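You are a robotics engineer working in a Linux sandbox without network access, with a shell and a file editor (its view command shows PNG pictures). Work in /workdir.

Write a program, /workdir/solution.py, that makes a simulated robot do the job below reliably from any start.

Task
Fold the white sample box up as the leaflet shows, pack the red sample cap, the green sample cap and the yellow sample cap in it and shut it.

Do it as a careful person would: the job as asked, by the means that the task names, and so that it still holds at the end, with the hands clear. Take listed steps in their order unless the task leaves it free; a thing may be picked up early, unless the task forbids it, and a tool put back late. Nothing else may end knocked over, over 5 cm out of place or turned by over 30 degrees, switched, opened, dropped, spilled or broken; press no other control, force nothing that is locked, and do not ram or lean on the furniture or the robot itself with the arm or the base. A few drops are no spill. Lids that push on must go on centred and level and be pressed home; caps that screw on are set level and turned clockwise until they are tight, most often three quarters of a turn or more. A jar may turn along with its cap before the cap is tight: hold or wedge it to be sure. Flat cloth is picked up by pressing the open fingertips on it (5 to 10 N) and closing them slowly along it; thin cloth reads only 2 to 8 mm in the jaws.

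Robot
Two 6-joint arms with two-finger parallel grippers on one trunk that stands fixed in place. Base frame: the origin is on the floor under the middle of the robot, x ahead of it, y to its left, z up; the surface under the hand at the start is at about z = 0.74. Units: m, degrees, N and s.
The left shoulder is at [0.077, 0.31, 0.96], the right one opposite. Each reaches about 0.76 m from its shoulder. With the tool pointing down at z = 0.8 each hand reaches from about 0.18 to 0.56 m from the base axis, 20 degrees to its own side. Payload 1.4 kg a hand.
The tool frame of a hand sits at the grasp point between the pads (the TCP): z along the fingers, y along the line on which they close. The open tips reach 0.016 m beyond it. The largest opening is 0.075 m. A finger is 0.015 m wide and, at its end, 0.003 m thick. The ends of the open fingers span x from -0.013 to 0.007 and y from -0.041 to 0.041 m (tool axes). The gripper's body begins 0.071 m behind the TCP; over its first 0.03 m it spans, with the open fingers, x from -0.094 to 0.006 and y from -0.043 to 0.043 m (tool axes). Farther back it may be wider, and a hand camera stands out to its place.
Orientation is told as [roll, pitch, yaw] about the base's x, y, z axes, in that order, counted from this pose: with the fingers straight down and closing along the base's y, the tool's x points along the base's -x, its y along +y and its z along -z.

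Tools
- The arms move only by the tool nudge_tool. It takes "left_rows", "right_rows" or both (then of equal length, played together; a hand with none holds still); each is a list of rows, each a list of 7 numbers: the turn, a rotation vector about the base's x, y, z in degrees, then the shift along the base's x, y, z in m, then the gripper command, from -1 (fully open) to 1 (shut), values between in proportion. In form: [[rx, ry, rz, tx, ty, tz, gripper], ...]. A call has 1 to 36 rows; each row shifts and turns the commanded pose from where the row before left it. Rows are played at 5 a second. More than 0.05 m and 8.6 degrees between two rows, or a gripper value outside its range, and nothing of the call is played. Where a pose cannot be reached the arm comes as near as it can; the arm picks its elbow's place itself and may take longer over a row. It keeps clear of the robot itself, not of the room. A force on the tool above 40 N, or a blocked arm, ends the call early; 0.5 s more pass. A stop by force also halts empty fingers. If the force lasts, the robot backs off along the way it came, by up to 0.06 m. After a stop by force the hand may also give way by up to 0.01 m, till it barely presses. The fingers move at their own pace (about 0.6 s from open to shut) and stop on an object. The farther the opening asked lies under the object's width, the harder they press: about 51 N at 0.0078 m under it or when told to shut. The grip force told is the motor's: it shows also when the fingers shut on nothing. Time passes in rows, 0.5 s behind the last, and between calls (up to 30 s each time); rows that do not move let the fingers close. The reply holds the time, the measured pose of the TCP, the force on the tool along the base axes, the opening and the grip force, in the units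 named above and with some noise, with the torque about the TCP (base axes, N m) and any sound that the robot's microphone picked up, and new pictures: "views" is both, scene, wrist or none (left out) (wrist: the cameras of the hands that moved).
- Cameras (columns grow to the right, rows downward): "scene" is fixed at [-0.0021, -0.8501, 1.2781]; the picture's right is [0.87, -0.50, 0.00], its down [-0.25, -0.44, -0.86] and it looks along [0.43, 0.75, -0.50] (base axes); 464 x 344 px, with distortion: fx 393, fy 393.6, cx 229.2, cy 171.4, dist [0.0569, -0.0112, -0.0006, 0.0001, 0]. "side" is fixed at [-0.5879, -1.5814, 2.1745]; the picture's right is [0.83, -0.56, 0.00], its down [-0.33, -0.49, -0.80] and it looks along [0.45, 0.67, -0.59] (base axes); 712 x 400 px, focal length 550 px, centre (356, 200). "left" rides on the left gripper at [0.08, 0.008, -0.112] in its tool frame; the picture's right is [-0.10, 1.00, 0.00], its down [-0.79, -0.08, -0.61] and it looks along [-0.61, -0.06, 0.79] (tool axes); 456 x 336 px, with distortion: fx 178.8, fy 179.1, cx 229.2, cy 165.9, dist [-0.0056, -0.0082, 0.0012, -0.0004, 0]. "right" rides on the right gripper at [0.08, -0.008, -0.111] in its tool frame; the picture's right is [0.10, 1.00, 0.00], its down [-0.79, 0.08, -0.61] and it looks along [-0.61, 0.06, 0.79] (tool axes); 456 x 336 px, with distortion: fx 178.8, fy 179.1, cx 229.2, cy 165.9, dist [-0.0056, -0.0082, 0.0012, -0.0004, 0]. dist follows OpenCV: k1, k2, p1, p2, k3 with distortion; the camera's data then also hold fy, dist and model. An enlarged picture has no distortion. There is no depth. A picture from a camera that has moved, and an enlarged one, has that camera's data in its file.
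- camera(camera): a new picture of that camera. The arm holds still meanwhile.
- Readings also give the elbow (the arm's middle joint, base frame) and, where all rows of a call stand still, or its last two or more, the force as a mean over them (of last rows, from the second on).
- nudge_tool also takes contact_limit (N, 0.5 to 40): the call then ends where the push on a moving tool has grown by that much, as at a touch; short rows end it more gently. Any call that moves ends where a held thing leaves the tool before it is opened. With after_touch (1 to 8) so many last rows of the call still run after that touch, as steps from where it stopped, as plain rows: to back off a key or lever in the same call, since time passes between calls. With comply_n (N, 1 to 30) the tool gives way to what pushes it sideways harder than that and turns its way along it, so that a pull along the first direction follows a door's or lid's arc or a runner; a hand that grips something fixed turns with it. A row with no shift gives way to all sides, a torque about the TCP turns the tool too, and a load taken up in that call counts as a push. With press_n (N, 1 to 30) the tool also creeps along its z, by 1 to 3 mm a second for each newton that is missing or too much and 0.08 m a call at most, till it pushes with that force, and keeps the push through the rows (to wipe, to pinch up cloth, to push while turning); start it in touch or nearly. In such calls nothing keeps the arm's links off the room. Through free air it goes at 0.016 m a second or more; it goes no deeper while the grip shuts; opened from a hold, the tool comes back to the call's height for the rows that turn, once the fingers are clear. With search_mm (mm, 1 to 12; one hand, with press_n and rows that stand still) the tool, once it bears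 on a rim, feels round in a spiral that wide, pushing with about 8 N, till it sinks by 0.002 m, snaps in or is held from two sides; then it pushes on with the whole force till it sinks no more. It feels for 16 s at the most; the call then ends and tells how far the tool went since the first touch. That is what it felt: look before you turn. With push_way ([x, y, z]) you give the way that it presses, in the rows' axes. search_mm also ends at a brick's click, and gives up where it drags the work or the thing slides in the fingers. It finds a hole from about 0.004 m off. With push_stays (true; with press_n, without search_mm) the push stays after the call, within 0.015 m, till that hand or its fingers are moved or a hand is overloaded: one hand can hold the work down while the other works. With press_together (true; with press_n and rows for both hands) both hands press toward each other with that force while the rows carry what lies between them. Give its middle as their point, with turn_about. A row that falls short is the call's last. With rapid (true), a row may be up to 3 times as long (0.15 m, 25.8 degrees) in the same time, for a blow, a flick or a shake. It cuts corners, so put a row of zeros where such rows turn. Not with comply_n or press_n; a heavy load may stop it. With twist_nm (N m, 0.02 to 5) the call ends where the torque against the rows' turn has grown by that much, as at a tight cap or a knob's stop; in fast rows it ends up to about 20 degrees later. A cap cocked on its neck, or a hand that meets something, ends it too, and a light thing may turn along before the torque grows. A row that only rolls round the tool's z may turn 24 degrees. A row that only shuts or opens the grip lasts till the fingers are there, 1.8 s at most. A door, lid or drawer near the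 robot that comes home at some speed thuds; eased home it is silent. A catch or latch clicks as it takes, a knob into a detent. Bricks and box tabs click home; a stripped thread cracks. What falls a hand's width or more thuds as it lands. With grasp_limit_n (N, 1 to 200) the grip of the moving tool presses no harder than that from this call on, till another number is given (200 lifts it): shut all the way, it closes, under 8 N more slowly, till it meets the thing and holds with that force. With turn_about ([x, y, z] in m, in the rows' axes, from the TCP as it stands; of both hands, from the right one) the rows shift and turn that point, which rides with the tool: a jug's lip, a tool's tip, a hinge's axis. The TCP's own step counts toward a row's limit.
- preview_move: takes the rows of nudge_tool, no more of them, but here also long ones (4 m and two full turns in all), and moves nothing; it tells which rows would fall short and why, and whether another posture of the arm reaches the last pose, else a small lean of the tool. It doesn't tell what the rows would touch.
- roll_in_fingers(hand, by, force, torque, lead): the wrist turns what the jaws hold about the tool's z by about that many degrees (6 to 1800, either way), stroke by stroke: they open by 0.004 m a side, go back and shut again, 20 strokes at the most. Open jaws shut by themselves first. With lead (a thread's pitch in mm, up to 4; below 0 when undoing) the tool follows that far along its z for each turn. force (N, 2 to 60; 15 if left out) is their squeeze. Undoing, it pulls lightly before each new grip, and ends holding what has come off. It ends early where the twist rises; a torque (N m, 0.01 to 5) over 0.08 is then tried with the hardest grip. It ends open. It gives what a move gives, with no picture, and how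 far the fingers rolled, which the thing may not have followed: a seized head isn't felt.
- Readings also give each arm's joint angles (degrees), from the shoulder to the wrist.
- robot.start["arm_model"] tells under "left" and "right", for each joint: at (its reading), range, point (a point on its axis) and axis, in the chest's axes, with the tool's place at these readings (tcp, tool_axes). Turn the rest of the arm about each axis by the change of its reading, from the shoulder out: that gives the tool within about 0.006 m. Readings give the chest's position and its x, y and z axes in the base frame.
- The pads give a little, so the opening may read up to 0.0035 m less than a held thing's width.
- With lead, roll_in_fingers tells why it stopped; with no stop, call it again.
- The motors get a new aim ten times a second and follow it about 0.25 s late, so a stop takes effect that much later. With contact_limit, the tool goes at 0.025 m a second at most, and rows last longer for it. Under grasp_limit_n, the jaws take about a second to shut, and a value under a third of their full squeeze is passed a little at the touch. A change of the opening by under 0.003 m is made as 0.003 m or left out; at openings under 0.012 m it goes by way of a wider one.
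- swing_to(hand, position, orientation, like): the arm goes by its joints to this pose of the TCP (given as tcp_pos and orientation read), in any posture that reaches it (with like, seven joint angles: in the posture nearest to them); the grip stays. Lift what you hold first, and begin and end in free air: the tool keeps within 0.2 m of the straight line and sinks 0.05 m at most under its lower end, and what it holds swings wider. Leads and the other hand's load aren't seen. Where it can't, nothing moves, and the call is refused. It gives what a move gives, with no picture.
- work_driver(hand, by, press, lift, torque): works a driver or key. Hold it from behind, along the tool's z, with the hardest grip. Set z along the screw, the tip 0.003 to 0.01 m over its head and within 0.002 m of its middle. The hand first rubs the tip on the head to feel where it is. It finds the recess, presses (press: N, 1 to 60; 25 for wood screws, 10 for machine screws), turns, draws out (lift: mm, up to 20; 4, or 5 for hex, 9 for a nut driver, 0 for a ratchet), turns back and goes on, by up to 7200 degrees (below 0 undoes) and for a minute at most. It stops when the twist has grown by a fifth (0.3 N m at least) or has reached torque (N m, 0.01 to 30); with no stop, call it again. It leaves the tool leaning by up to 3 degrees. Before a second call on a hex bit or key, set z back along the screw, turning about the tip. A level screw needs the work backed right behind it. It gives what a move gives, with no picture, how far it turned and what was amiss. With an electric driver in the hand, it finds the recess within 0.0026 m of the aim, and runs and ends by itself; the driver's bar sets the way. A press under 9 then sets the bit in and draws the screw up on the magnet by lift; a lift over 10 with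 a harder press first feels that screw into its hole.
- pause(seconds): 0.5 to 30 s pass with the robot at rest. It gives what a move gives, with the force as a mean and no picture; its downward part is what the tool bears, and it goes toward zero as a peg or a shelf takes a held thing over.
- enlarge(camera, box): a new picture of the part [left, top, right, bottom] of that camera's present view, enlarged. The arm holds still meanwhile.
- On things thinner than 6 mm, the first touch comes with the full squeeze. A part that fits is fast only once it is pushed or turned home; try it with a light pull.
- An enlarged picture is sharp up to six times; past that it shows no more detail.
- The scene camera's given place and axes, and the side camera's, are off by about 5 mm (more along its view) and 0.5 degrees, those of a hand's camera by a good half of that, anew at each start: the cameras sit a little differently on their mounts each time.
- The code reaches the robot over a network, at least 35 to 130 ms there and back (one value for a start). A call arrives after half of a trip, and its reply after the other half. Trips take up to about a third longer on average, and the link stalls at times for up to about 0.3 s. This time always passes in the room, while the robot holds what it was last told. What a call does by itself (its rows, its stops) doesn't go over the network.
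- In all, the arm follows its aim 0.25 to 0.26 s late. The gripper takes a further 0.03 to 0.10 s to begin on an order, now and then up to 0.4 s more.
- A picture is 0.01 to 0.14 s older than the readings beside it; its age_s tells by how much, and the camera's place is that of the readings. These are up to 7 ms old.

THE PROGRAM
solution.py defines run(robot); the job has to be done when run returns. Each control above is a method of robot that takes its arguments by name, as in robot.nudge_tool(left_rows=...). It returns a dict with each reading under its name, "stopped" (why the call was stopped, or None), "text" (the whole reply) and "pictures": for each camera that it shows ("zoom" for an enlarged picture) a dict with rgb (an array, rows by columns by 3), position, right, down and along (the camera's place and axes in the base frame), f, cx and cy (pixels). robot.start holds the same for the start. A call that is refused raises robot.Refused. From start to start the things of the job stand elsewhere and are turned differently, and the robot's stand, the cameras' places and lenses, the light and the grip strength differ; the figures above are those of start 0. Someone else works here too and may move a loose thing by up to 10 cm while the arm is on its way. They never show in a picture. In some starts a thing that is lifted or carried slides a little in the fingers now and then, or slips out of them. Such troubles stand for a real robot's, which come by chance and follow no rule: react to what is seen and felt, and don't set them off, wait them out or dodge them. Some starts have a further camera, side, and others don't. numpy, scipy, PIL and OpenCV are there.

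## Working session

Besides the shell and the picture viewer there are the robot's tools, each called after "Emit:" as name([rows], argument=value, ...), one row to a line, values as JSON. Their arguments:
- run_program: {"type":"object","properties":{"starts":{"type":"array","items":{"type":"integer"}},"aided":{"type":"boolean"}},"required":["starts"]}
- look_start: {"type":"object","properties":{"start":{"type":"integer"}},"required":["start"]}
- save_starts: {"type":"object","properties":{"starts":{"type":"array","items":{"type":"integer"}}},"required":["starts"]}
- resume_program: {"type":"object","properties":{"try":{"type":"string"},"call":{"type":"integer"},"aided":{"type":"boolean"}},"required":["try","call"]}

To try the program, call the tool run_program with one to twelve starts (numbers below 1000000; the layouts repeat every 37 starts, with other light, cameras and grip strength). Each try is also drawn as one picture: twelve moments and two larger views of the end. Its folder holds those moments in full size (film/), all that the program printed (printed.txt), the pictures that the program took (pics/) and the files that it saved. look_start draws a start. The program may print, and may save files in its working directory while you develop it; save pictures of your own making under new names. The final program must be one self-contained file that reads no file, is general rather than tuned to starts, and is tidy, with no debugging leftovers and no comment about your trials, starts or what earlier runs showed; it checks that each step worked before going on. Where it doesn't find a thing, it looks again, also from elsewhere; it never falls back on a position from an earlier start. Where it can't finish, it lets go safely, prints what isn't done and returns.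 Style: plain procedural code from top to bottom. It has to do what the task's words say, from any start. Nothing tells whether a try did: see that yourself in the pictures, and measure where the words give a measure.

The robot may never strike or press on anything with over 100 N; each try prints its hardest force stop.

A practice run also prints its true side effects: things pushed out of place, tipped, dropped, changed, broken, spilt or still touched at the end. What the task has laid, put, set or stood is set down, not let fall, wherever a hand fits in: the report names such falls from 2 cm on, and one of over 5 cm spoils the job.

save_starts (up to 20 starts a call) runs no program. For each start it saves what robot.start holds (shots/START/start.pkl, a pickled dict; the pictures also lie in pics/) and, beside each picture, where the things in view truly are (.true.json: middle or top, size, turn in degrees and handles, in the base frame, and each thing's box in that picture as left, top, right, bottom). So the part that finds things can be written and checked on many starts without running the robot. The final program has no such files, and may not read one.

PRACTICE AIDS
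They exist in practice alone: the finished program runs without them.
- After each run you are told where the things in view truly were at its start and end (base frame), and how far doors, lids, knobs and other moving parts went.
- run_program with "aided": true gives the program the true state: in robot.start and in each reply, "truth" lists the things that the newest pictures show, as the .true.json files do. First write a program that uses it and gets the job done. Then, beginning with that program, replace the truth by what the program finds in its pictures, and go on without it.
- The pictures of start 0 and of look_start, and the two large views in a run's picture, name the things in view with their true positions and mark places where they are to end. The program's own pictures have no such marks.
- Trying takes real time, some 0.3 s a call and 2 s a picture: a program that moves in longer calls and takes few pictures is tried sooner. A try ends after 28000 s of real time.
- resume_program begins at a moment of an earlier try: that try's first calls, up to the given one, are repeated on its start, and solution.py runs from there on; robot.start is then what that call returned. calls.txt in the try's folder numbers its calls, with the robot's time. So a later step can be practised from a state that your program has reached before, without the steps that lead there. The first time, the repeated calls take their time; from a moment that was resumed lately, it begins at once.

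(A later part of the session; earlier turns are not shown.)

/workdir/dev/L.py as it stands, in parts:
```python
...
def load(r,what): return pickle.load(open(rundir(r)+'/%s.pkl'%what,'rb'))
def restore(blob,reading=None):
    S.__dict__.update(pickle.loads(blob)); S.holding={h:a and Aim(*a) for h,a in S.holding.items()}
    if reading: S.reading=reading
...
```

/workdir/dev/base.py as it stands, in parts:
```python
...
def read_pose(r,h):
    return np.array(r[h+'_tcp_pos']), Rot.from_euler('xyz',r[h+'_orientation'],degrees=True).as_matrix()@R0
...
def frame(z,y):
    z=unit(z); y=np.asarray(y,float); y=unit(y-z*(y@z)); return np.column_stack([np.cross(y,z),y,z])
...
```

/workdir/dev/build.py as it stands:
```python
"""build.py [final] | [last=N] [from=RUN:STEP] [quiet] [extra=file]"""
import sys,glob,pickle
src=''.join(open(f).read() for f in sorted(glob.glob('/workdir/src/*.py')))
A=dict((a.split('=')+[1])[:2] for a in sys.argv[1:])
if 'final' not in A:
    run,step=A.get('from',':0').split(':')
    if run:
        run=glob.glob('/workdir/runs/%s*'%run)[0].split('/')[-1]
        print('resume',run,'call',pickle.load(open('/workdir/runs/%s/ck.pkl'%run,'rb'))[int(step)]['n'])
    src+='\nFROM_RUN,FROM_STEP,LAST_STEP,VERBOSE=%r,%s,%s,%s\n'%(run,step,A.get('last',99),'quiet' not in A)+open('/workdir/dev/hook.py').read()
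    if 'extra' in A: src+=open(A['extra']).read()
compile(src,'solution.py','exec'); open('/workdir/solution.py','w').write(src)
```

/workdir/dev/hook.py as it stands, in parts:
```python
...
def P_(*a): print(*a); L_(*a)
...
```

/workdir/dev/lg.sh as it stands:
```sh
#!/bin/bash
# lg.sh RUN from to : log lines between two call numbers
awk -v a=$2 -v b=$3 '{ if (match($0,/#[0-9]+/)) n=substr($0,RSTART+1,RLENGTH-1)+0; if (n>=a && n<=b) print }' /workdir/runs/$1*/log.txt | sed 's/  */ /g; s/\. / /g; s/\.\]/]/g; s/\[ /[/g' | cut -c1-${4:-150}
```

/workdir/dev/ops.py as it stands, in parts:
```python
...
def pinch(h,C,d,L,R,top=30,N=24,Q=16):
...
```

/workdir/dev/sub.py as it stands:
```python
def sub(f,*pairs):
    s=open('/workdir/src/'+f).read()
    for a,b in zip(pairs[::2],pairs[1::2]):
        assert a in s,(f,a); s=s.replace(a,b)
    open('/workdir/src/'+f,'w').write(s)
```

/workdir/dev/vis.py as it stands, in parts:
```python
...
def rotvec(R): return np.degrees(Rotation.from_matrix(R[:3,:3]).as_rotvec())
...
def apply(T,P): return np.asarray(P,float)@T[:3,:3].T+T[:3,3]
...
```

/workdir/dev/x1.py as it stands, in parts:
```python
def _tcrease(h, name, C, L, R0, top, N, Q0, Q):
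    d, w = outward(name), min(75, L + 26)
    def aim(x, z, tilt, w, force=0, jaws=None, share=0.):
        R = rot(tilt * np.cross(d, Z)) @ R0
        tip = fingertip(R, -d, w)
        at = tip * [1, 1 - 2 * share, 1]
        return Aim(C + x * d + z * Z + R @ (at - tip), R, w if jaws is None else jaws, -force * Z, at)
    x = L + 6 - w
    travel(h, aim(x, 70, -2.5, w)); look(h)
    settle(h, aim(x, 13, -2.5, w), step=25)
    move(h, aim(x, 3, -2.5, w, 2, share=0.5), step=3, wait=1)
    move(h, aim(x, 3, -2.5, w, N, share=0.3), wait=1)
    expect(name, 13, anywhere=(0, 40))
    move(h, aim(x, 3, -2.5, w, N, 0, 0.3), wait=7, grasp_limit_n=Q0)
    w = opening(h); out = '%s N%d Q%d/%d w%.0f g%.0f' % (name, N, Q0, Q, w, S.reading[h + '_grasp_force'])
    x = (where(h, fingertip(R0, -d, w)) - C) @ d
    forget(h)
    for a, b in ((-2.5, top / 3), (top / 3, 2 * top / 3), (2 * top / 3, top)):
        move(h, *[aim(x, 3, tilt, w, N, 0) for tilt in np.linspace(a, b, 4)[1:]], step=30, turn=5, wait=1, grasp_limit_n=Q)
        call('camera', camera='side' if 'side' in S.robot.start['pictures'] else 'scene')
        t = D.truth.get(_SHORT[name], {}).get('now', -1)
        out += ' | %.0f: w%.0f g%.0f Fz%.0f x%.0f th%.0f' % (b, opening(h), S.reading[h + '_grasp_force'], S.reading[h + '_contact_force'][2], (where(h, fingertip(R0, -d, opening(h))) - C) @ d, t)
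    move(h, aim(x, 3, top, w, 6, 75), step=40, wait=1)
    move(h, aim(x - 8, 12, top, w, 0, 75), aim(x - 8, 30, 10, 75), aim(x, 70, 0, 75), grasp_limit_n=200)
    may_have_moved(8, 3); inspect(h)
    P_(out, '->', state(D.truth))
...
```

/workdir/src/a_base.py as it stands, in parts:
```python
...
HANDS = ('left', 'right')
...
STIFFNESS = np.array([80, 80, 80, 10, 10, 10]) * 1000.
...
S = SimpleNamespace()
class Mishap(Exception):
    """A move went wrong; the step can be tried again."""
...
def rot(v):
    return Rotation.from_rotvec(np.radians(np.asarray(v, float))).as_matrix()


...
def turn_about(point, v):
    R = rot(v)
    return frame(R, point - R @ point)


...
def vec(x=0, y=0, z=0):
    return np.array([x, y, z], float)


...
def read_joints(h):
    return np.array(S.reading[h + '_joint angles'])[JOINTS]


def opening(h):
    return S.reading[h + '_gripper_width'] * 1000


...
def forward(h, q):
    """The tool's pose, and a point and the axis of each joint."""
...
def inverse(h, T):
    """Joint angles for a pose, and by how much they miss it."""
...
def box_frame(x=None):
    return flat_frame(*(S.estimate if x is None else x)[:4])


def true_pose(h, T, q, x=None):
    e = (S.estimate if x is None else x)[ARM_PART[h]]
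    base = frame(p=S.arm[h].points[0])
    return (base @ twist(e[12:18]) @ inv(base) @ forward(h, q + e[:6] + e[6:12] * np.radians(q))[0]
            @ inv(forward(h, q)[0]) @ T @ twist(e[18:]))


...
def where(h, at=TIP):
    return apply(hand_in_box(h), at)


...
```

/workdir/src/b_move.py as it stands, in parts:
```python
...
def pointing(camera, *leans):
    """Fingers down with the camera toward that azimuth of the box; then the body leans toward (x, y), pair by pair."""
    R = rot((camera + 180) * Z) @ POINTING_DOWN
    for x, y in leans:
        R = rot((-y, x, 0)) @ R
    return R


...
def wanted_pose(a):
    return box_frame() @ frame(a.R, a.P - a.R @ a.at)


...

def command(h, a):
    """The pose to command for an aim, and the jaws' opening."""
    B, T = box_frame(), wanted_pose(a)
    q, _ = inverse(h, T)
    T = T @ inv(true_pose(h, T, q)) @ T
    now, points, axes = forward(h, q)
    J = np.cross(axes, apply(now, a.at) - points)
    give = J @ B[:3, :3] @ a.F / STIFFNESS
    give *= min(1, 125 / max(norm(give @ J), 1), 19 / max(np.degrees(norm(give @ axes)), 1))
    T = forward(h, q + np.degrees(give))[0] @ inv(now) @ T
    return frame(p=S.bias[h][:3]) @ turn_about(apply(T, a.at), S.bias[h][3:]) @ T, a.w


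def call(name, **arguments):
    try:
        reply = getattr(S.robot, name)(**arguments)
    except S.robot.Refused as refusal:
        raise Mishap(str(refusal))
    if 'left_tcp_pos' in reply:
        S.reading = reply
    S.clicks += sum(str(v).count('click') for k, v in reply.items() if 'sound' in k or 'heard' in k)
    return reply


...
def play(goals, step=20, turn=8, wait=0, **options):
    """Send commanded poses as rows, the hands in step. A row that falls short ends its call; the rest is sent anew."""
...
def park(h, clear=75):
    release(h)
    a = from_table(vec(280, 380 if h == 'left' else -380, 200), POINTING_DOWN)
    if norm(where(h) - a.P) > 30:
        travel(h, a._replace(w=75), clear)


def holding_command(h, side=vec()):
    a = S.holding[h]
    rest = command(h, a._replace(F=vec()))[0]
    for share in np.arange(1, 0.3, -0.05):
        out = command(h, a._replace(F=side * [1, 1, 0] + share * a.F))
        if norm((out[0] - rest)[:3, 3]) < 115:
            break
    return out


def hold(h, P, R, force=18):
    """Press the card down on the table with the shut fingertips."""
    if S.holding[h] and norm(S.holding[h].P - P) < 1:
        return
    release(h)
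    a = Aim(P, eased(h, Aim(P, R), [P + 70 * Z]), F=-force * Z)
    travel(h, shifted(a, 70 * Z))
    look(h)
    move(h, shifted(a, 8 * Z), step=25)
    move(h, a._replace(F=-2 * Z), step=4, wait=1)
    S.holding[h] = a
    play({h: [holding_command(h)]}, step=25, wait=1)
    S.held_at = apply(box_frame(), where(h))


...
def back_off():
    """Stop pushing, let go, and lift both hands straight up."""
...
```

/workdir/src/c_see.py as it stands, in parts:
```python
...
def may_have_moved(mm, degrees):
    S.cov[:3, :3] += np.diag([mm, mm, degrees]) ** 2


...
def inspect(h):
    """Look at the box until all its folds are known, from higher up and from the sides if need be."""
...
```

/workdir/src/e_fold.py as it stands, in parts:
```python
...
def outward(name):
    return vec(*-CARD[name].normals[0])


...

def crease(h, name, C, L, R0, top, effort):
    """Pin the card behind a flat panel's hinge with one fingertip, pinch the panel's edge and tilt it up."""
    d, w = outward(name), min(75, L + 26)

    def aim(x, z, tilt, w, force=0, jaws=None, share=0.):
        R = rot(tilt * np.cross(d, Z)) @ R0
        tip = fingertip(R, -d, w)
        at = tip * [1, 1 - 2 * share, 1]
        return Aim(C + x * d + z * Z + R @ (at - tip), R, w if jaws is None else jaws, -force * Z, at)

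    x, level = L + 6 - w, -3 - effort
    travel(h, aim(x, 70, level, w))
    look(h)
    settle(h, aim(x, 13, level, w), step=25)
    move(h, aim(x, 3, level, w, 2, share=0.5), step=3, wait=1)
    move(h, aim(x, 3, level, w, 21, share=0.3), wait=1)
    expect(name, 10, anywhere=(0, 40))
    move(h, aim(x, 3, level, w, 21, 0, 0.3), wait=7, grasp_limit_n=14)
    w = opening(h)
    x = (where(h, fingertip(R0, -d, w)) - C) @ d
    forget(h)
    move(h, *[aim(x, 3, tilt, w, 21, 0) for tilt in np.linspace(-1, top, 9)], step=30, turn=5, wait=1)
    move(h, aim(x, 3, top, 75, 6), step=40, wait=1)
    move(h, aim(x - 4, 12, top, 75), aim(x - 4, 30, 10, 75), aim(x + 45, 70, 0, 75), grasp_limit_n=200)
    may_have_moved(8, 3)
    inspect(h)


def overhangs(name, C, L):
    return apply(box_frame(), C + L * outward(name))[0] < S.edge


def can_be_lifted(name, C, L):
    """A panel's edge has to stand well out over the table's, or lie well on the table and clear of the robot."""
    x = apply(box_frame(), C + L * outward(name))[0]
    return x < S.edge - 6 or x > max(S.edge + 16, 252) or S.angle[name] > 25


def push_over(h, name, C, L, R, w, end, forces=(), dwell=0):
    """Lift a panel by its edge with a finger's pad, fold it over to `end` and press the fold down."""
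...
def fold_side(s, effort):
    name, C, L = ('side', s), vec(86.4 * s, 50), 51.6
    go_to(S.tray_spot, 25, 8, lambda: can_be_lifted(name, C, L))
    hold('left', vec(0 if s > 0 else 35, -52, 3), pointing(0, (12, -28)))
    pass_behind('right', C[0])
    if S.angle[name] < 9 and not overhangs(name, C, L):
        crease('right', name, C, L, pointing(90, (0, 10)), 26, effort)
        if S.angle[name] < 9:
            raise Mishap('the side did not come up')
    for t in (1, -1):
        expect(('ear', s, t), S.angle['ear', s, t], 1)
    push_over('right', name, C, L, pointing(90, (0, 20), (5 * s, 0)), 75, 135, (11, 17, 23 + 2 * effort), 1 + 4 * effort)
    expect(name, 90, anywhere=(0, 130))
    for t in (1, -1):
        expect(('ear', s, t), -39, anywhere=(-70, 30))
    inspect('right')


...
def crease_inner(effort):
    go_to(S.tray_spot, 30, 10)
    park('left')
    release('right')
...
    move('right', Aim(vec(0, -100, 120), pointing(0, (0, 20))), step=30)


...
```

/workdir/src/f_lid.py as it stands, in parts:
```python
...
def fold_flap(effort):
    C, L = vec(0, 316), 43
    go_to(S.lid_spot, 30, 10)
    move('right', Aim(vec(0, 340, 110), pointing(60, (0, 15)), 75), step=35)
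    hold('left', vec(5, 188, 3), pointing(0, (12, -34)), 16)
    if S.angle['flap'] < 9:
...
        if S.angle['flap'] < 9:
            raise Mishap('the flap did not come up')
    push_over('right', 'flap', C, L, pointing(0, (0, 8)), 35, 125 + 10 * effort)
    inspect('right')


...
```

```bash
cd /workdir; cat > dev/offs.py <<'E'
exec(open('/workdir/dev/L.py').read())
run=sys.argv[1]; R=load(run,'rows'); ck=load(run,'ck'); restore(ck[max(ck)]['S'])
for r in R:
    if r[1]!='nudge_tool' or not int(sys.argv[2])<=r[0]<=int(sys.argv[3]): continue
    for h in HANDS:
        if h+'_rows' not in r[3]: continue
        T=r[7][h][0].copy()
        for row in r[3][h+'_rows']: T=frame(rot(row[:3])@T[:3,:3],T[:3,3]+np.array(row[3:6])*1000)
        S.reading=r[4]; M=read_pose(h)
        print(r[0],h[0],len(r[3][h+'_rows']),'off',(T-M)[:3,3].round(0),norm(rotvec(T@inv(M))).round(0),(inverse(h,T)[0]-read_joints(h)).round(0),read_joints(h).round(0),'STOP'*bool(r[4].get('stopped')))
E
dev/lg.sh 079 338 361; python3 dev/offs.py 079 355 360;  dev/lg.sh 079 408 413; python3 dev/offs.py 079 411 413
```

```text
#338 SEE l fold_wing/go_to/carry/look ok 213/0.86 box 403,31,180 (404,33,180) rs=85(89) ls=90 rfe=95(90) rbe=95 lfe=94(90) lbe=89 fw=88 wt=81 iw=98
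 #339 fold_wing/hold/travel l [-1 174 74] w0 F[2 -1 -0]
#340 SEE l fold_wing/hold/look ok 172/0.93 box 403,30,180 (404,33,180) rs=85(89) ls=91 rfe=95 rbe=95 lfe=94 lbe=89 fw=88 wt=81 iw=98
 #341 fold_wing/hold l [-2 173 13] w0 F[1 -0 -0]
 #342 fold_wing/hold l [1 171 5] w0 F[0 -1 3]
 #343 fold_wing/hold l [3 169 1] w0 F[2 -3 16]
 #344 fold_wing/crease/travel r [96 276 68] w70 F[-1 0 0]
#345 SEE r fold_wing/crease/look ok 136/0.97 box 403,32,180 (404,33,180) rs=85(89) ls=91 rfe=95 rbe=95 lfe=94 lbe=89 fw=88 wt=81 iw=98
 #346 fold_wing/crease/settle l [4 170 0] w0 F[1 -2 17] r [95 275 11] w70 F[0 0 1]
 lag r [1.9 0.3 0.5] aim [62 276 13]
 #347 fold_wing/crease/settle l [4 171 0] w0 F[1 -2 18] r [99 275 9] w70 F[0 1 -0]
 lag r [-1.6 0.8 2.2] aim [62 276 13]
 #348 fold_wing/crease l [3 171 0] w0 F[-0 -0 16] r [100 276 3] w70 F[-0 -1 6]
 #349 fold_wing/crease l [3 171 0] w0 F[0 0 16] r [103 276 2] w70 F[-1 1 21]
 #350 fold_wing/crease l [4 171 0] w0 F[1 0 16] r [103 276 2] w55 F[-0 -1 20]
 #351 fold_wing/crease l [3 171 0] w0 F[1 -1 17] r [97 276 14] w49 F[1 -1 19]
 #352 fold_wing/crease l [4 171 0] w0 F[0 -1 17] r [112 276 22] w74 F[-1 -1 9]
 #353 fold_wing/crease l [3 171 0] w0 F[-1 -2 16] r [156 274 68] w75 F[-1 -1 0]
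#354 SEE r fold_wing/crease/inspect/look ok 113/0.97 box 405,30,179 (405,33,179) rs=85(89) ls=91 rfe=95 rbe=95 lfe=94 lbe=89 fw=88 wt=81 iw=98 rlw=13
 #355 fold_wing/push_over/travel r [106 275 71] w60 F[0 -0 1]
#356 SEE r fold_wing/push_over/look ok 135/0.85 box 405,30,179 (405,33,179) rs=85(89) ls=91 rfe=95 rbe=95 lfe=94 lbe=89 fw=88 wt=81 iw=98 rlw=13
 #357 fold_wing/push_over l [4 169 0] w0 F[1 -2 16] r [104 275 23] w60 F[0 -0 1]
 #358 fold_wing/push_over/settle l [4 169 0] w0 F[1 -1 16] r [103 275 7] w60 F[1 1 4]
 lag r [-0 0.7 0.1] aim [132 276 4]
 #359 fold_wing/push_over l [6 170 1] w0 F[-2 -1 15] r [92 276 7] w60 F[6 -0 1]
#360 STOP fold_wing/push_over stopped in row 11 (left hand): the arm was blocked (hand on something outside); the comman
 #360 fold_wing/push_over l [-6 176 8] w0 F[0 -0 -0] r [78 283 29] w60 F[1 -1 -0]
 #361 recover/back_off l [-3 173 6] w0 F[-1 -0 -0]
355 r 5 off [-0. -1.  1.] 0.0 [-0. -0. -0.  1.  0. -0.] [ 10.  -1. 143.  30.  72. -78.] 
357 l 3 off [-42.  62. -79.] 16.0 [ 0.  6.  4.  6.  5. -2.] [46. 58. 75. 18. 79. 44.] 
357 r 3 off [-1. -1.  1.] 0.0 [-0. -0.  0.  1. -0. -0.] [ 10.   9. 147.  16.  72. -78.] 
358 l 3 off [-42.  62. -79.] 16.0 [ 0.  6.  4.  6.  5. -2.] [46. 58. 75. 18. 79. 44.] 
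358 r 3 off [-0. -1. -0.] 0.0 [-0. -0.  0.  0. -0. -0.] [ 10.  14. 148.  11.  72. -78.] 
359 l 7 off [-58.  56. -73.] 17.0 [ 1.  6.  3.  8.  2. -2.] [46. 58. 76. 17. 79. 44.] 
359 r 7 off [50.  2. 16.] 11.0 [-0. -1. -2. -7.  1. -2.] [  9.  15. 146.  11.  72. -79.] 
360 l 11 off [-69.  62. -80.] 20.0 [ 2.  6.  4. 11.  3. -2.] [45. 58. 76. 14. 78. 44.] STOP
360 r 11 off [55.  8. 22.] 12.0 [-0. -2. -2. -8. -1. -1.] [  8.  13. 140.  21.  74. -80.] STOP
 #408 fold_wing/push_over l [6 171 0] w0 F[1 -2 17] r [103 276 31] w60 F[1 0 1]
 #409 fold_wing/push_over/settle l [6 171 0] w0 F[-0 -3 16] r [101 276 9] w60 F[-0 -0 1]
 lag r [-0.8 -0.3 0.9] aim [130 276 8]
 #410 fold_wing/push_over l [8 172 1] w0 F[-3 -1 14] r [89 277 11] w60 F[6 -0 2]
 #411 fold_wing/push_over l [6 171 1] w0 F[-2 -0 14] r [71 276 29] w60 F[5 1 -1]
 #412 fold_wing/push_over/trace l [6 171 1] w0 F[-3 -2 15] r [69 277 30] w60 F[5 1 0]
 lag r [-3.7 -0.5 1 ] aim [95 276 29]
#413 STOP fold_wing/push_over/trace stopped in row 2 (left hand): the arm was blocked (hand on something outside); the command
 #413 fold_wing/push_over/trace l [-1 176 7] w0 F[-1 0 -0] r [63 278 33] w60 F[2 -0 0]
411 l 11 off [-61.  54. -73.] 17.0 [ 1.  5.  4.  8.  1. -1.] [46. 59. 75. 16. 82. 50.] 
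411 r 11 off [49.  4. 19.] 10.0 [ 0. -1. -3. -6.  0. -1.] [  5.  17. 134.  24.  71. -91.] 
412 l 2 off [-61.  54. -73.] 17.0 [ 1.  5.  4.  8.  1. -1.] [46. 59. 75. 16. 82. 50.] 
412 r 2 off [47.  5. 16.] 10.0 [ 0. -1. -2. -7.  0. -1.] [  5.  19. 131.  27.  71. -91.] 
413 l 2 off [-68.  58. -79.] 19.0 [ 2.  5.  4. 10.  1. -2.] [46. 58. 75. 15. 82. 50.] STOP
413 r 2 off [52.  6. 18.] 11.0 [ 0. -1. -2. -8. -0. -1.] [  5.  20. 128.  30.  72. -90.] STOP
```

View /workdir/runs/079_start2/film.png

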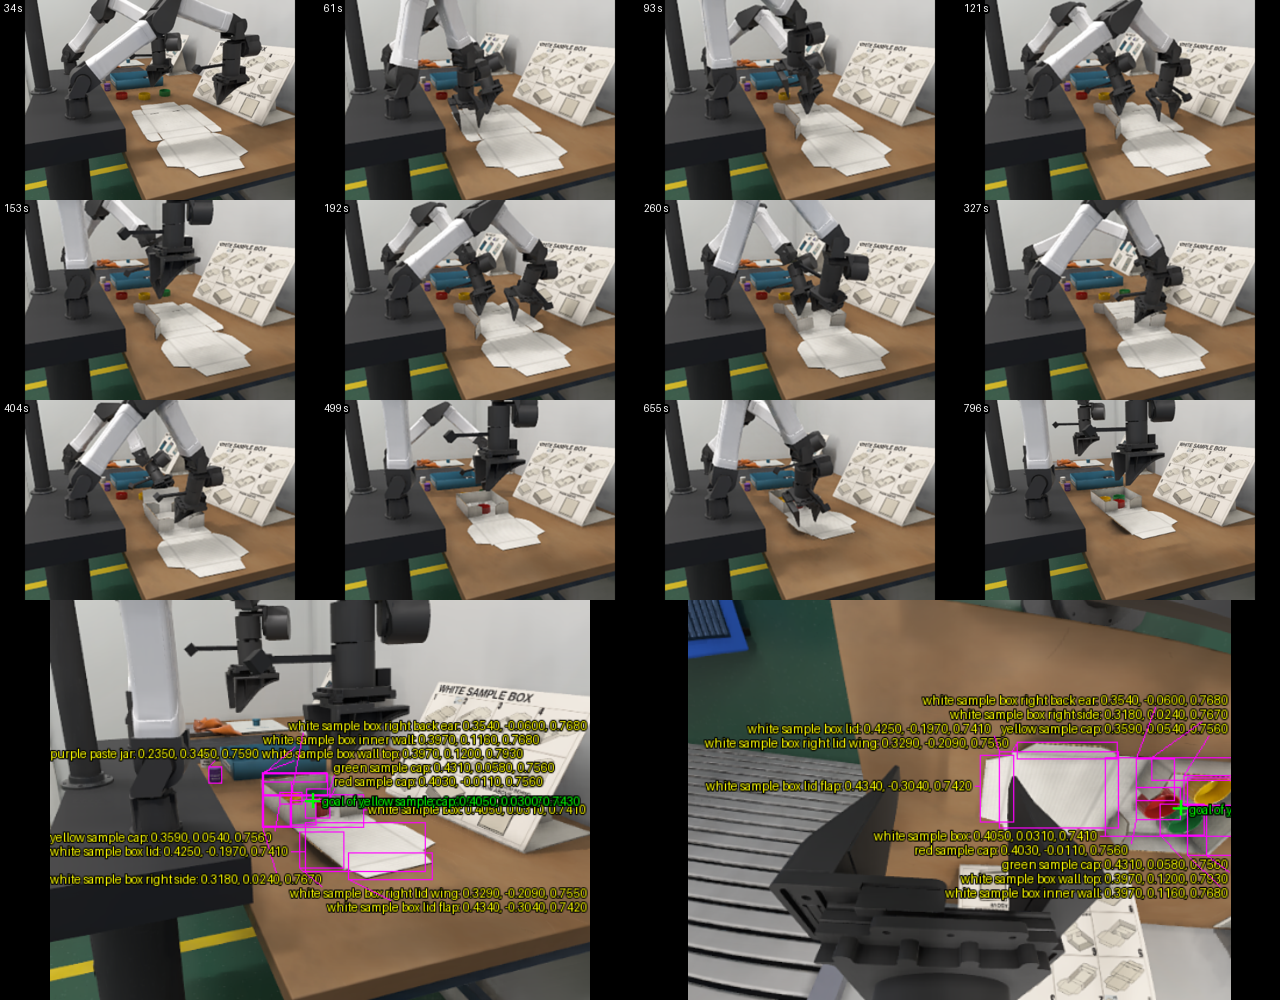

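```bash
cd /workdir; python3 - <<'E'
exec(open('dev/L.py').read())
out=[]
for run in ('075','076','078','079'):
    R=load(run,'rows'); ck=load(run,'ck'); restore(ck[max(ck)]['S'])
    for i,r in enumerate(R):
        if r[1]!='nudge_tool' or not i: continue
        for h in HANDS:
            if h+'_rows' not in r[3]: continue
            T=r[7][h][0].copy()
            for row in r[3][h+'_rows']: T=frame(rot(row[:3])@T[:3,:3],T[:3,3]+np.array(row[3:6])*1000)
            st=r[4].get('stopped') or ''
            S.reading=R[i-1][4] if st else r[4]; M=read_pose(h); off=norm((T-M)[:3,3]); dq=inverse(h,T)[0]-read_joints(h)
            if off>90: out.append((off,run,r[0],h[0],norm(rotvec(T@inv(M))).round(1),dq.round(1),'STOP' if h in st else 'other' if st else '', norm((T-r[7][h][0])[:3,3]).round(1)))
out.sort(key=lambda b:-b[0])
for b in out[:22]: print('%.1f'%b[0],*b[1:])
print([ (round(b[0]),b[1],b[2]) for b in out[22:] if b[6]])
print(max(b[4] for b in out if not b[6]), np.max([np.abs(b[5]) for b in out if not b[6]],0))
E
```

```text
134.1 075 93 r 9.7 [  3.  -16.5  53.9 -46.8   3.9   3.4] STOP 84.3
122.2 076 76 r 11.5 [  3.1 -16.7  52.7 -47.3   4.1   3.3] STOP 76.9
110.9 079 386 l 17.6 [ 1.4  4.9  4.5  8.2  2.2 -1.2] STOP 2.3
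110.3 079 385 l 17.6 [ 1.1  5.   4.2  8.4  2.  -1.5]  21.2
110.2 079 348 l 16.7 [ 0.2  5.7  4.3  6.2  5.1 -1.9]  0.3
110.2 079 349 l 16.7 [ 0.2  5.7  4.2  6.2  5.1 -1.9]  0.0
110.2 079 353 l 16.8 [ 0.2  5.7  4.2  6.2  5.4 -1.9]  0.1
110.2 079 350 l 16.8 [ 0.2  5.7  4.2  6.3  5.3 -1.9]  0.1
110.1 079 347 l 16.7 [ 0.1  5.7  4.2  6.2  5.  -2. ]  0.8
110.1 079 351 l 16.8 [ 0.2  5.7  4.1  6.3  5.3 -1.9]  0.2
110.1 079 352 l 16.8 [ 0.2  5.7  4.1  6.3  5.4 -1.9]  0.0
109.8 079 346 l 16.5 [ 0.1  5.7  4.3  5.9  5.1 -1.9]  7.3
109.5 079 411 l 17.3 [ 1.3  5.1  3.9  8.1  1.3 -1.1]  1.8
109.2 075 158 l 17.3 [ 0.1  6.4  3.4  6.6  6.  -1.8]  3.5
109.2 076 140 l 17.4 [-0.2  6.4  3.2  7.   5.5 -2. ]  5.2
109.2 079 450 l 17.8 [ 0.8  5.8  2.9  9.1  1.7 -1.5]  1.1
109.1 079 412 l 17.4 [ 1.4  5.1  3.8  8.3  1.2 -1.1]  0.6
109.1 079 413 l 17.4 [ 1.4  5.2  3.7  8.3  1.2 -1.1] STOP 0.1
109.1 079 451 l 17.8 [ 0.8  5.8  2.9  9.1  1.7 -1.5] STOP 0.1
108.9 079 449 l 17.8 [ 0.9  5.7  3.   9.1  1.5 -1.5]  2.2
108.9 075 157 l 17.5 [ 0.2  6.4  3.3  7.   5.8 -1.7]  5.2
108.9 076 141 l 17.2 [-0.2  6.3  3.3  6.6  5.9 -2.1]  3.7
[(109, '079', 360), (106, '075', 93), (105, '076', 76)]
20.7 [1.7 7.5 5.1 9.3 9.8 2.5]
```

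```bash
cd /workdir; cat > dev/x2.py <<'E'

def _raw(h, a):
    B, T = box_frame(), wanted_pose(a)
    q, _ = inverse(h, T)
    T = T @ inv(true_pose(h, T, q)) @ T
    now, points, axes = forward(h, q)
    J = np.cross(axes, apply(now, a.at) - points)
    give = J @ B[:3, :3] @ a.F / STIFFNESS
    return forward(h, q + np.degrees(give))[0] @ inv(now) @ T, 0
def do_job():
    for h, P, R, side in (('left', vec(0, 174, 3), pointing(0, (12, -30)), vec()), ('left', vec(0, 174, 3), pointing(0, (12, -30)), vec(5)),
                          ('left', vec(0, 174, 3), pointing(0, (12, -30)), vec(-5)), ('right', vec(-60, 250, 3), pointing(90, (25, 10)), vec()), ('right', vec(0, 250, 3), pointing(90), vec())):
        if h == 'right': park('left')
        hold(h, P, R, 8); a = S.holding[h]; S.holding[h] = None; last = ''
        for N in np.arange(10, 33, 1.):
            try: play({h: [_raw(h, a._replace(F=side - N * Z))]}, wait=1)
            except Mishap as e: P_('N', N, last); break
            T, M = S.sent[h][0], read_pose(h)
            last = 'off %.0f rot %.0f' % (norm((T - M)[:3, 3]), norm(rotvec(T @ inv(M)))) + str((inverse(h, T)[0] - read_joints(h)).round(1)) + str(S.reading[h + '_contact_force']) + str(where(h).round(0))
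        else: P_('no stop', last)
        back_off()
E
python3 dev/build.py from=079:18 extra=dev/x2.py
```

```text
resume 079_start2 call 326
```

Emit:
resume_program(try="079_start2", call=326)

```text
start 2: the program ran to its end; ended at 693 s after 117 calls; force stops 0; side effects: none; picture: runs/080_start2/film.png
truly, at the start (base frame, m): white sample box middle [0.409, -0.18, 0.741], turned 172.0 degrees; red sample cap middle [0.278, 0.177, 0.753], turned 145.0 degrees; white sample box inside top [0.409, -0.182, 0.743], turned 172.0 degrees; green sample cap middle [0.496, 0.147, 0.753], turned 28.0 degrees; yellow sample cap middle [0.381, 0.129, 0.753], turned 1.0 degrees; white sample box right side middle [0.298, -0.164, 0.741], turned to 0.0 degrees (shut 90.0, open 0.0); white sample box right front ear middle [0.315, -0.048, 0.741], turned to -0.0 degrees (shut 90.0, open 0.0); white sample box front wall middle [0.426, -0.064, 0.741], turned to -0.0 degrees (shut 90.0, open 0.0); white sample box right back ear middle [0.282, -0.28, 0.741], turned to 0.0 degrees (shut 90.0, open 0.0); purple paste jar middle [0.235, 0.345, 0.759], turned -90.0 degrees; white sample box inner wall middle [0.434, -0.007, 0.741], turned to 0.0 degrees (shut 90.0, open 0.0); white sample box wall top middle [0.43, -0.035, 0.741], turned to -0.0 degrees (shut 90.0, open 0.0); white sample box back wall middle [0.393, -0.296, 0.741], turned to -0.0 degrees (shut 90.0, open 0.0); white sample box left side middle [0.52, -0.196, 0.741], turned to 0.0 degrees (shut 90.0, open 0.0); teal box middle [0.42, 0.43, 0.767], turned -90.0 degrees; white sample box left front ear middle [0.537, -0.08, 0.741], turned to -0.0 degrees (shut 90.0, open 0.0)
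truly, at the end (base frame, m): white sample box middle [0.409, -0.042, 0.742], turned 180.0 degrees; red sample cap middle [0.403, -0.083, 0.756], turned -152.0 degrees; green sample cap middle [0.437, -0.017, 0.756], turned 48.0 degrees; yellow sample cap middle [0.364, -0.016, 0.756], turned -86.0 degrees; white sample box lid middle [0.408, -0.271, 0.741], turned to 0.0 degrees (shut 90.0, open 0.0); white sample box lid flap middle [0.408, -0.379, 0.742], turned to 0.1 degrees (shut 90.0, open 0.0); white sample box right lid wing middle [0.306, -0.274, 0.742], turned to 0.1 degrees (shut 90.0, open 0.0); white sample box left lid wing middle [0.51, -0.275, 0.742], turned to 0.1 degrees (shut 90.0, open 0.0); white sample box back wall middle [0.408, -0.159, 0.742], turned to -0.0 degrees (shut 90.0, open 0.0); white sample box right back ear middle [0.35, -0.128, 0.768], turned to 93.5 degrees (shut 90.0, open 0.0); white sample box left back ear middle [0.466, -0.131, 0.766], turned to 87.7 degrees (shut 90.0, open 0.0); purple paste jar middle [0.235, 0.345, 0.759], turned -90.0 degrees; white paste jar middle [0.235, 0.515, 0.759], turned -90.0 degrees; white sample box right side middle [0.322, -0.042, 0.767], turned to 88.8 degrees (shut 90.0, open 0.0); teal box middle [0.42, 0.43, 0.767], turned -90.0 degrees; white sample box left side middle [0.495, -0.042, 0.767], turned to 91.3 degrees (shut 90.0, open 0.0)
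truly, parts that move: white sample box right side turns from 90 (shut) to 0 (open) degrees: 0 at the start, 0 to 88.8 on the way, 88.8 at the end; white sample box right front ear turns from 90 (shut) to 0 (open) degrees: -0 at the start, -0 to 89.6 on the way, 89.6 at the end; white sample box front wall turns from 90 (shut) to 0 (open) degrees: -0 at the start, -0 to 89.6 on the way, 89.5 at the end; white sample box right back ear turns from 90 (shut) to 0 (open) degrees: 0 at the start, 0 to 93.6 on the way, 93.5 at the end; white sample box inner wall turns from 90 (shut) to 0 (open) degrees: 0 at the start, 0 to 99.8 on the way, 98.6 at the end; white sample box wall top turns from 90 (shut) to 0 (open) degrees: -0 at the start, -0 to 80.9 on the way, 80.5 at the end; white sample box back wall turns from 90 (shut) to 0 (open) degrees: -0 at the start, -2 to 0.1 on the way, -0 at the end; white sample box left side turns from 90 (shut) to 0 (open) degrees: 0 at the start, 0 to 91.3 on the way, 91.3 at the end
#338 STOP  stopped in row 2 (left hand): the arm was blocked (hand on something outside); the command
N 16.0 off 122 rot 18[ 0.4  5.9  5.   6.3  4.9 -1.7][-0.7, 0.7, 15.4][  3. 169.  -1.]
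#351 STOP  stopped in row 2 (left hand): the arm was blocked (hand on something outside); the command
N 12.0 off 111 rot 17[ 1.7  5.   4.2  8.1 -0.5 -0.8][3.1, 2.7, 13.2][  8. 171.   1.]
#370 STOP  stopped in row 2 (left hand): the arm was blocked (hand on something outside); the command
N 19.0 off 134 rot 19[-1.5  7.6  3.1  6.1  9.4 -1.9][-3.5, 0.1, 18.0][ -1. 168.  -0.]
#403 STOP  stopped in row 2 (right hand): the arm was blocked (hand on something outside); the comman
N 32.0 off 168 rot 32[-0.   8.2  5.6 17.2 -4.   3.1][-1.6, 1.0, 31.3][-48. 251.  -5.]
no stop off 72 rot 12[-0.1  7.2  3.4 -1.4 -7.1 -0.3][0.8, 0.0, 29.0][  7. 247.  -1.]
The box is folded, packed and shut.
calls 443 clock 692.7
```

```bash
cd /workdir; python3 - <<'E'
exec(open('dev/sub.py').read())
s=open('src/b_move.py').read()
a=s.index('def command(h, a):'); b=s.index('def call(')
s=s[:a]+'''def springs(h, q, a):
    """The joints' deflection that makes an aim's force, and the share of it at which the arm isn't taken for blocked."""
    now, points, axes = forward(h, q)
    J = np.cross(axes, apply(now, a.at) - points)
    give = J @ box_frame()[:3, :3] @ a.F / STIFFNESS
    return np.degrees(give), 68 / max(norm(give @ J) - 2.7 * norm(a.F), 68)


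def command(h, a):
    """The pose to command for an aim, and the jaws' opening."""
    T = wanted_pose(a)
    q, _ = inverse(h, T)
    give, share = springs(h, q, a)
    T = forward(h, q + share * give)[0] @ inv(forward(h, q)[0]) @ T @ inv(true_pose(h, T, q)) @ T
    return frame(p=S.bias[h][:3]) @ turn_about(apply(T, a.at), S.bias[h][3:]) @ T, a.w


'''+s[b:]
a=s.index('def holding_command('); b=s.index('def hold(')
s=s[:a]+'''def holding_command(h, side=vec()):
    q, _ = inverse(h, wanted_pose(S.holding[h]))
    for share in np.arange(1, 0.3, -0.05):
        a = S.holding[h]._replace(F=side * [1, 1, 0] + share * S.holding[h].F)
        if springs(h, q, a)[1] == 1:
            break
    return command(h, a)


'''+s[b:]
open('src/b_move.py','w').write(s)
sub('e_fold.py','''def crease(h, name, C, L, R0, top, effort):
    """Pin the card behind a flat panel's hinge with one fingertip, pinch the panel's edge and tilt it up."""
    d, w = outward(name), min(75, L + 26)
''','''def pinch(h, name, C, L, R0, level, top):
    """Pin the card behind a flat panel's hinge with one fingertip, pinch the panel's edge and tilt it up."""
    d, w = outward(name), 75
''',"x, level = L + 6 - w, -3 - effort","x = L + 6 - w",
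'''    may_have_moved(8, 3)
    inspect(h)
''','''    may_have_moved(8, 3)
    inspect(h)
    return w


def crease(name, C, L, R, top):
    """Pinch a panel until its edge stays off the table. Where the pinning fingertip slid, it gets more of the load."""
    level = -2.3
    for _ in range(4):
        if S.angle[name] >= 9 or overhangs(name, C, L):
            return
        level += 1.3 if pinch('right', name, C, L, R, level, top) < L + 9 else -0.8
    if S.angle[name] < 9:
        raise Mishap('a panel does not come up')
''',
'''    if S.angle[name] < 9 and not overhangs(name, C, L):
        crease('right', name, C, L, pointing(90, (0, 10)), 26, effort)
        if S.angle[name] < 9:
            raise Mishap('the side did not come up')
''','''    crease(name, C, L, pointing(90, (0, 10)), 27)
''',"crease('right', 'inner', vec(45, -149.6), 50.4, pointing(0), 33, effort)","crease('inner', vec(45, -149.6), 50.4, pointing(0), 33)")
sub('f_lid.py','''    if S.angle[name] < 9 and not overhangs(name, C, L):
        crease('right', name, C, L, pointing(90, (0, 10)), 26, effort)
        if S.angle[name] < 9:
            raise Mishap('the wing did not come up')
''','''    crease(name, C, L, pointing(90, (0, 10)), 25)
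''','''    if S.angle['flap'] < 9:
        crease('right', 'flap', C, L, pointing(0), 26, effort)
        if S.angle['flap'] < 9:
            raise Mishap('the flap did not come up')
''','''    crease('flap', C, L, pointing(0), 25)
''')
E
python3 dev/build.py from=079:18
```

```text
resume 079_start2 call 326
```

Emit:
resume_program(try="079_start2", call=326, aided=true)

```text
start 2: the program ran to its end; ended at 778 s after 139 calls; force stops 0; side effects: none; picture: runs/081_start2/film.png
truly, at the start (base frame, m): white sample box middle [0.409, -0.18, 0.741], turned 172.0 degrees; red sample cap middle [0.278, 0.177, 0.753], turned 145.0 degrees; white sample box inside top [0.409, -0.182, 0.743], turned 172.0 degrees; green sample cap middle [0.496, 0.147, 0.753], turned 28.0 degrees; yellow sample cap middle [0.381, 0.129, 0.753], turned 1.0 degrees; white sample box right side middle [0.298, -0.164, 0.741], turned to 0.0 degrees (shut 90.0, open 0.0); white sample box right front ear middle [0.315, -0.048, 0.741], turned to -0.0 degrees (shut 90.0, open 0.0); white sample box front wall middle [0.426, -0.064, 0.741], turned to -0.0 degrees (shut 90.0, open 0.0); white sample box right back ear middle [0.282, -0.28, 0.741], turned to 0.0 degrees (shut 90.0, open 0.0); purple paste jar middle [0.235, 0.345, 0.759], turned -90.0 degrees; white sample box inner wall middle [0.434, -0.007, 0.741], turned to 0.0 degrees (shut 90.0, open 0.0); white sample box wall top middle [0.43, -0.035, 0.741], turned to -0.0 degrees (shut 90.0, open 0.0); white sample box back wall middle [0.393, -0.296, 0.741], turned to -0.0 degrees (shut 90.0, open 0.0); white sample box left side middle [0.52, -0.196, 0.741], turned to 0.0 degrees (shut 90.0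, open 0.0); teal box middle [0.42, 0.43, 0.767], turned -90.0 degrees; white sample box left front ear middle [0.537, -0.08, 0.741], turned to -0.0 degrees (shut 90.0, open 0.0)
truly, at the end (base frame, m): white sample box middle [0.379, 0.013, 0.742], turned -168.0 degrees; red sample cap middle [0.394, -0.061, 0.756], turned -140.0 degrees; white sample box inside top [0.379, 0.011, 0.743], turned -168.0 degrees; green sample cap middle [0.396, 0.048, 0.756], turned 61.0 degrees; yellow sample cap middle [0.327, 0.031, 0.756], turned -74.0 degrees; white sample box right lid wing middle [0.336, -0.234, 0.757], turned to 52.1 degrees (shut 90.0, open 0.0); white sample box back wall middle [0.404, -0.102, 0.742], turned to -0.0 degrees (shut 90.0, open 0.0); white sample box lid middle [0.427, -0.211, 0.741], turned to 0.0 degrees (shut 90.0, open 0.0); white sample box right back ear middle [0.34, -0.085, 0.768], turned to 90.7 degrees (shut 90.0, open 0.0); white sample box left back ear middle [0.454, -0.062, 0.766], turned to 87.6 degrees (shut 90.0, open 0.0); white sample box lid flap middle [0.45, -0.316, 0.742], turned to 0.2 degrees (shut 90.0, open 0.0); white sample box left lid wing middle [0.528, -0.193, 0.742], turned to 0.1 degrees (shut 90.0, open 0.0); white sample box right side middle [0.294, -0.006, 0.767], turned to 88.8 degrees (shut 90.0, open 0.0); white sample box left side middle [0.463, 0.031, 0.767], turned to 91.3 degrees (shut 90.0, open 0.0); white sample box wall top middle [0.36, 0.099, 0.793], turned to 81.9 degrees (shut 90.0, open 0.0); white sample box inner wall middle [0.361, 0.096, 0.768], turned to 97.2 degrees (shut 90.0, open 0.0)
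truly, parts that move: white sample box right side turns from 90 (shut) to 0 (open) degrees: 0 at the start, 0 to 88.8 on the way, 88.8 at the end; white sample box right front ear turns from 90 (shut) to 0 (open) degrees: -0 at the start, -0 to 89.6 on the way, 89.6 at the end; white sample box front wall turns from 90 (shut) to 0 (open) degrees: -0 at the start, -0 to 89.6 on the way, 89.5 at the end; white sample box right back ear turns from 90 (shut) to 0 (open) degrees: 0 at the start, 0 to 93.6 on the way, 90.7 at the end; white sample box inner wall turns from 90 (shut) to 0 (open) degrees: 0 at the start, 0 to 98.9 on the way, 97.2 at the end; white sample box wall top turns from 90 (shut) to 0 (open) degrees: -0 at the start, -0 to 82.5 on the way, 81.9 at the end; white sample box back wall turns from 90 (shut) to 0 (open) degrees: -0 at the start, -2 to 0.2 on the way, -0 at the end; white sample box left side turns from 90 (shut) to 0 (open) degrees: 0 at the start, 0 to 91.3 on the way, 91.3 at the end
#388 REACH fold_wing/push_over/settle left hand out of reach, approached as far as the a row 11 (row 11: the arm is stretched; short by 0.01 m and 0.0 degrees)
#389 REACH fold_wing/push_over/settle left hand out of reach, approached as far as the a row 1 (row 1: the arm is stretched; short by 0.021 m and 0.0 degrees)
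#390 REACH fold_wing/push_over/settle left hand out of reach, approached as far as the a row 1 (row 1: the arm is stretched; short by 0.031 m and 0.0 degrees)
#391 REACH fold_wing/push_over/settle left hand out of reach, approached as far as the a row 1 (row 1: the arm is stretched; short by 0.039 m and 1.0 degrees)
#391 REACH fold_wing/push_over/settle right hand out of reach, approached as far as the  row 1 (row 1: joint 6 at its end (1 is at the shoulder); short by 0.009 m and 0.0 degrees)
Trouble before a wing is up: an arm cannot get to where it is wanted
#393 REACH recover/back_off left hand out of reach, approached as far as the a row 4 (row 4: the arm is stretched; short by 0.014 m and 0.0 degrees)
#394 REACH recover/back_off left hand out of reach, approached as far as the a row 1 (row 1: the arm is stretched; short by 0.019 m and 0.0 degrees)
#395 REACH recover/back_off left hand out of reach, approached as far as the a row 1 (row 1: the arm is stretched; short by 0.01 m and 0.0 degrees)
#396 REACH recover/back_off left hand out of reach, approached as far as the a row 1 (row 1: the arm is stretched; short by 0.013 m and 0.0 degrees)
While backing off: an arm cannot get to where it is wanted
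#410 REACH fold_wing/go_to/carry/settle left hand out of reach, approached as far as the a row 1 (row 1: the arm can't take that pose from this posture; short by 0.005 m and 0.0 degrees)
#411 REACH fold_wing/go_to/carry/settle left hand out of reach, approached as far as the a row 1 (row 1: the arm can't take that pose from this posture; short by 0.003 m and 0.0 degrees)
18@326 a wing is up x4: box 379,11,192 (379,13,192) rs=84(89) ls=90 rfe=95 rbe=95(91) lfe=94 lbe=89 fw=86 wt=81 iw=98 rlw=53
The job is not finished: could not see to it that a wing is up
calls 465 clock 778.1
```

```bash
cd /workdir; dev/lg.sh 081 354 386 | cut -c1-135
```

```text
#354 SEE r fold_wing/crease/pinch/inspect/look ok 120/0.96 box 404,30,179 (404,32,179) rs=85(89) ls=91 rfe=95 rbe=95 lfe=94 lbe=89 fw=8
 #355 fold_wing/push_over/travel r [106 274 71] w60 F[-1 0 -1]
#356 SEE r fold_wing/push_over/look ok 132/0.83 box 404,30,179 (404,32,179) rs=85(89) ls=91 rfe=95 rbe=95 lfe=94 lbe=89 fw=88 wt=81 iw=
 #357 fold_wing/push_over l [4 171 1] w0 F[1 -0 13] r [103 275 22] w60 F[0 -1 1]
 #358 fold_wing/push_over/settle l [4 172 1] w0 F[0 -0 13] r [102 275 6] w60 F[0 1 7]
 lag r [0.8 1.1 0.3] aim [133 276 4]
 #359 fold_wing/push_over l [7 173 2] w0 F[-4 -1 10] r [92 275 7] w60 F[8 1 4]
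 #360 fold_wing/push_over l [2 174 4] w0 F[-4 -2 9] r [72 282 31] w60 F[5 1 -2]
 #361 fold_wing/push_over/trace l [1 172 4] w0 F[-4 -1 9] r [66 283 32] w60 F[4 2 -1]
 lag r [-4.6 -6.5 4.3] aim [95 276 33]
 #362 fold_wing/push_over/trace l [2 171 3] w0 F[-3 -2 9] r [60 285 32] w60 F[6 2 -1]
 lag r [-7.6 -9.2 4.5] aim [84 276 34]
 #363 fold_wing/push_over/trace l [3 171 3] w0 F[-4 -2 8] r [42 284 39] w60 F[4 2 3]
 lag r [4.3 -7.7 0.1] aim [77 276 36]
 #364 fold_wing/push_over/trace l [4 171 2] w0 F[-4 -1 9] r [34 282 41] w60 F[6 3 8]
 lag r [4.9 -6.1 -4.3] aim [69 276 34]
 #365 fold_wing/push_over/trace l [4 172 3] w0 F[-4 -2 11] r [31 276 31] w60 F[5 3 2]
 lag r [0.8 0.3 2.1] aim [62 276 30]
 #366 fold_wing/push_over/trace l [4 171 2] w0 F[-3 -1 9] r [32 272 23] w60 F[4 1 1]
 lag r [-6.3 3.5 3.2] aim [56 276 24]
 #367 fold_wing/push_over/trace l [4 170 1] w0 F[-1 -1 12] r [33 272 15] w60 F[4 1 1]
 lag r [-12.2 3.3 3.5] aim [52 276 17]
 #368 fold_wing/push_over l [4 171 1] w0 F[1 -2 13] r [38 276 5] w60 F[4 1 9]
 #370 fold_wing/push_over l [4 171 1] w0 F[-1 -2 15] r [72 275 83] w60 F[0 0 -1]
#371 SEE r fold_wing/inspect/look NO 22/0.15 box 412,27,179 (382,30,190) rs=85(89) ls=91 rfe=95 rbe=95 lfe=94 lbe=89 fw=88 wt=81 iw=98 
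#371 SEE r fold_wing/inspect/look ok 152/0.83 box 383,27,189 (382,30,190) rs=85(89) ls=91 rfe=95 rbe=95 lfe=94 lbe=89 fw=88 wt=81 iw=98
 #372 fold_wing/go_to/carry/park/travel r [167 384 196] w75 F[-1 -1 -1]
 #373 fold_wing/go_to/carry/travel l [-0 -85 89] w36 F[1 0 0]
#374 SEE l fold_wing/go_to/carry/look NO 167/0.59 box 383,27,189 (376,51,188) rs=85(89) ls=91 rfe=95(90) rbe=95 lfe=94 lbe=89 fw=88 wt=
#374 SEE l fold_wing/go_to/carry/look ok 204/0.69 box 379,49,187 (376,51,188) rs=85(89) ls=91 rfe=95(90) rbe=95 lfe=94 lbe=88 fw=88 wt=
 #375 fold_wing/go_to/carry/settle l [-0 -86 70] w36 F[-1 -0 0]
 lag l [0.3 -1.9 -0 ] aim [0 -88 70]
 #376 fold_wing/go_to/carry/settle l [-0 -88 69] w36 F[1 -0 -0]
 lag l [0.1 -0 1 ] aim [0 -88 70]
 #377 fold_wing/go_to/carry l [-1 -87 32] w36 F[-1 1 -0]
 #378 fold_wing/go_to/carry l [-1 -88 31] w9 F[0 -0 1]
 #379 fold_wing/go_to/carry l [2 -93 30] w9 F[1 -1 1]
 #380 fold_wing/go_to/carry/settle l [1 -92 31] w9 F[0 -0 -0]
 lag l [-0.8 3.7 -1.3] aim [0 -88 30]
 #381 fold_wing/go_to/carry/settle l [1 -89 31] w9 F[1 -1 0]
 lag l [-0.5 1.2 -1 ] aim [0 -88 30]
 #382 fold_wing/go_to/carry l [-1 -87 29] w36 F[0 -0 0]
 #383 fold_wing/go_to/carry l [-2 -85 95] w36 F[1 0 -0]
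#384 SEE l fold_wing/go_to/carry/look ok 200/0.75 box 399,32,179 (397,36,180) rs=86(89) ls=92 rfe=95(90) rbe=95 lfe=94 lbe=88 fw=87 wt=
 #385 fold_wing/push_over/travel r [92 275 70] w60 F[0 -0 -0]
#386 SEE r fold_wing/push_over/look ok 184/0.92 box 397,33,180 (397,36,180) rs=85(89) ls=92 rfe=95(90) rbe=95 lfe=94 lbe=88 fw=87 wt=81
```

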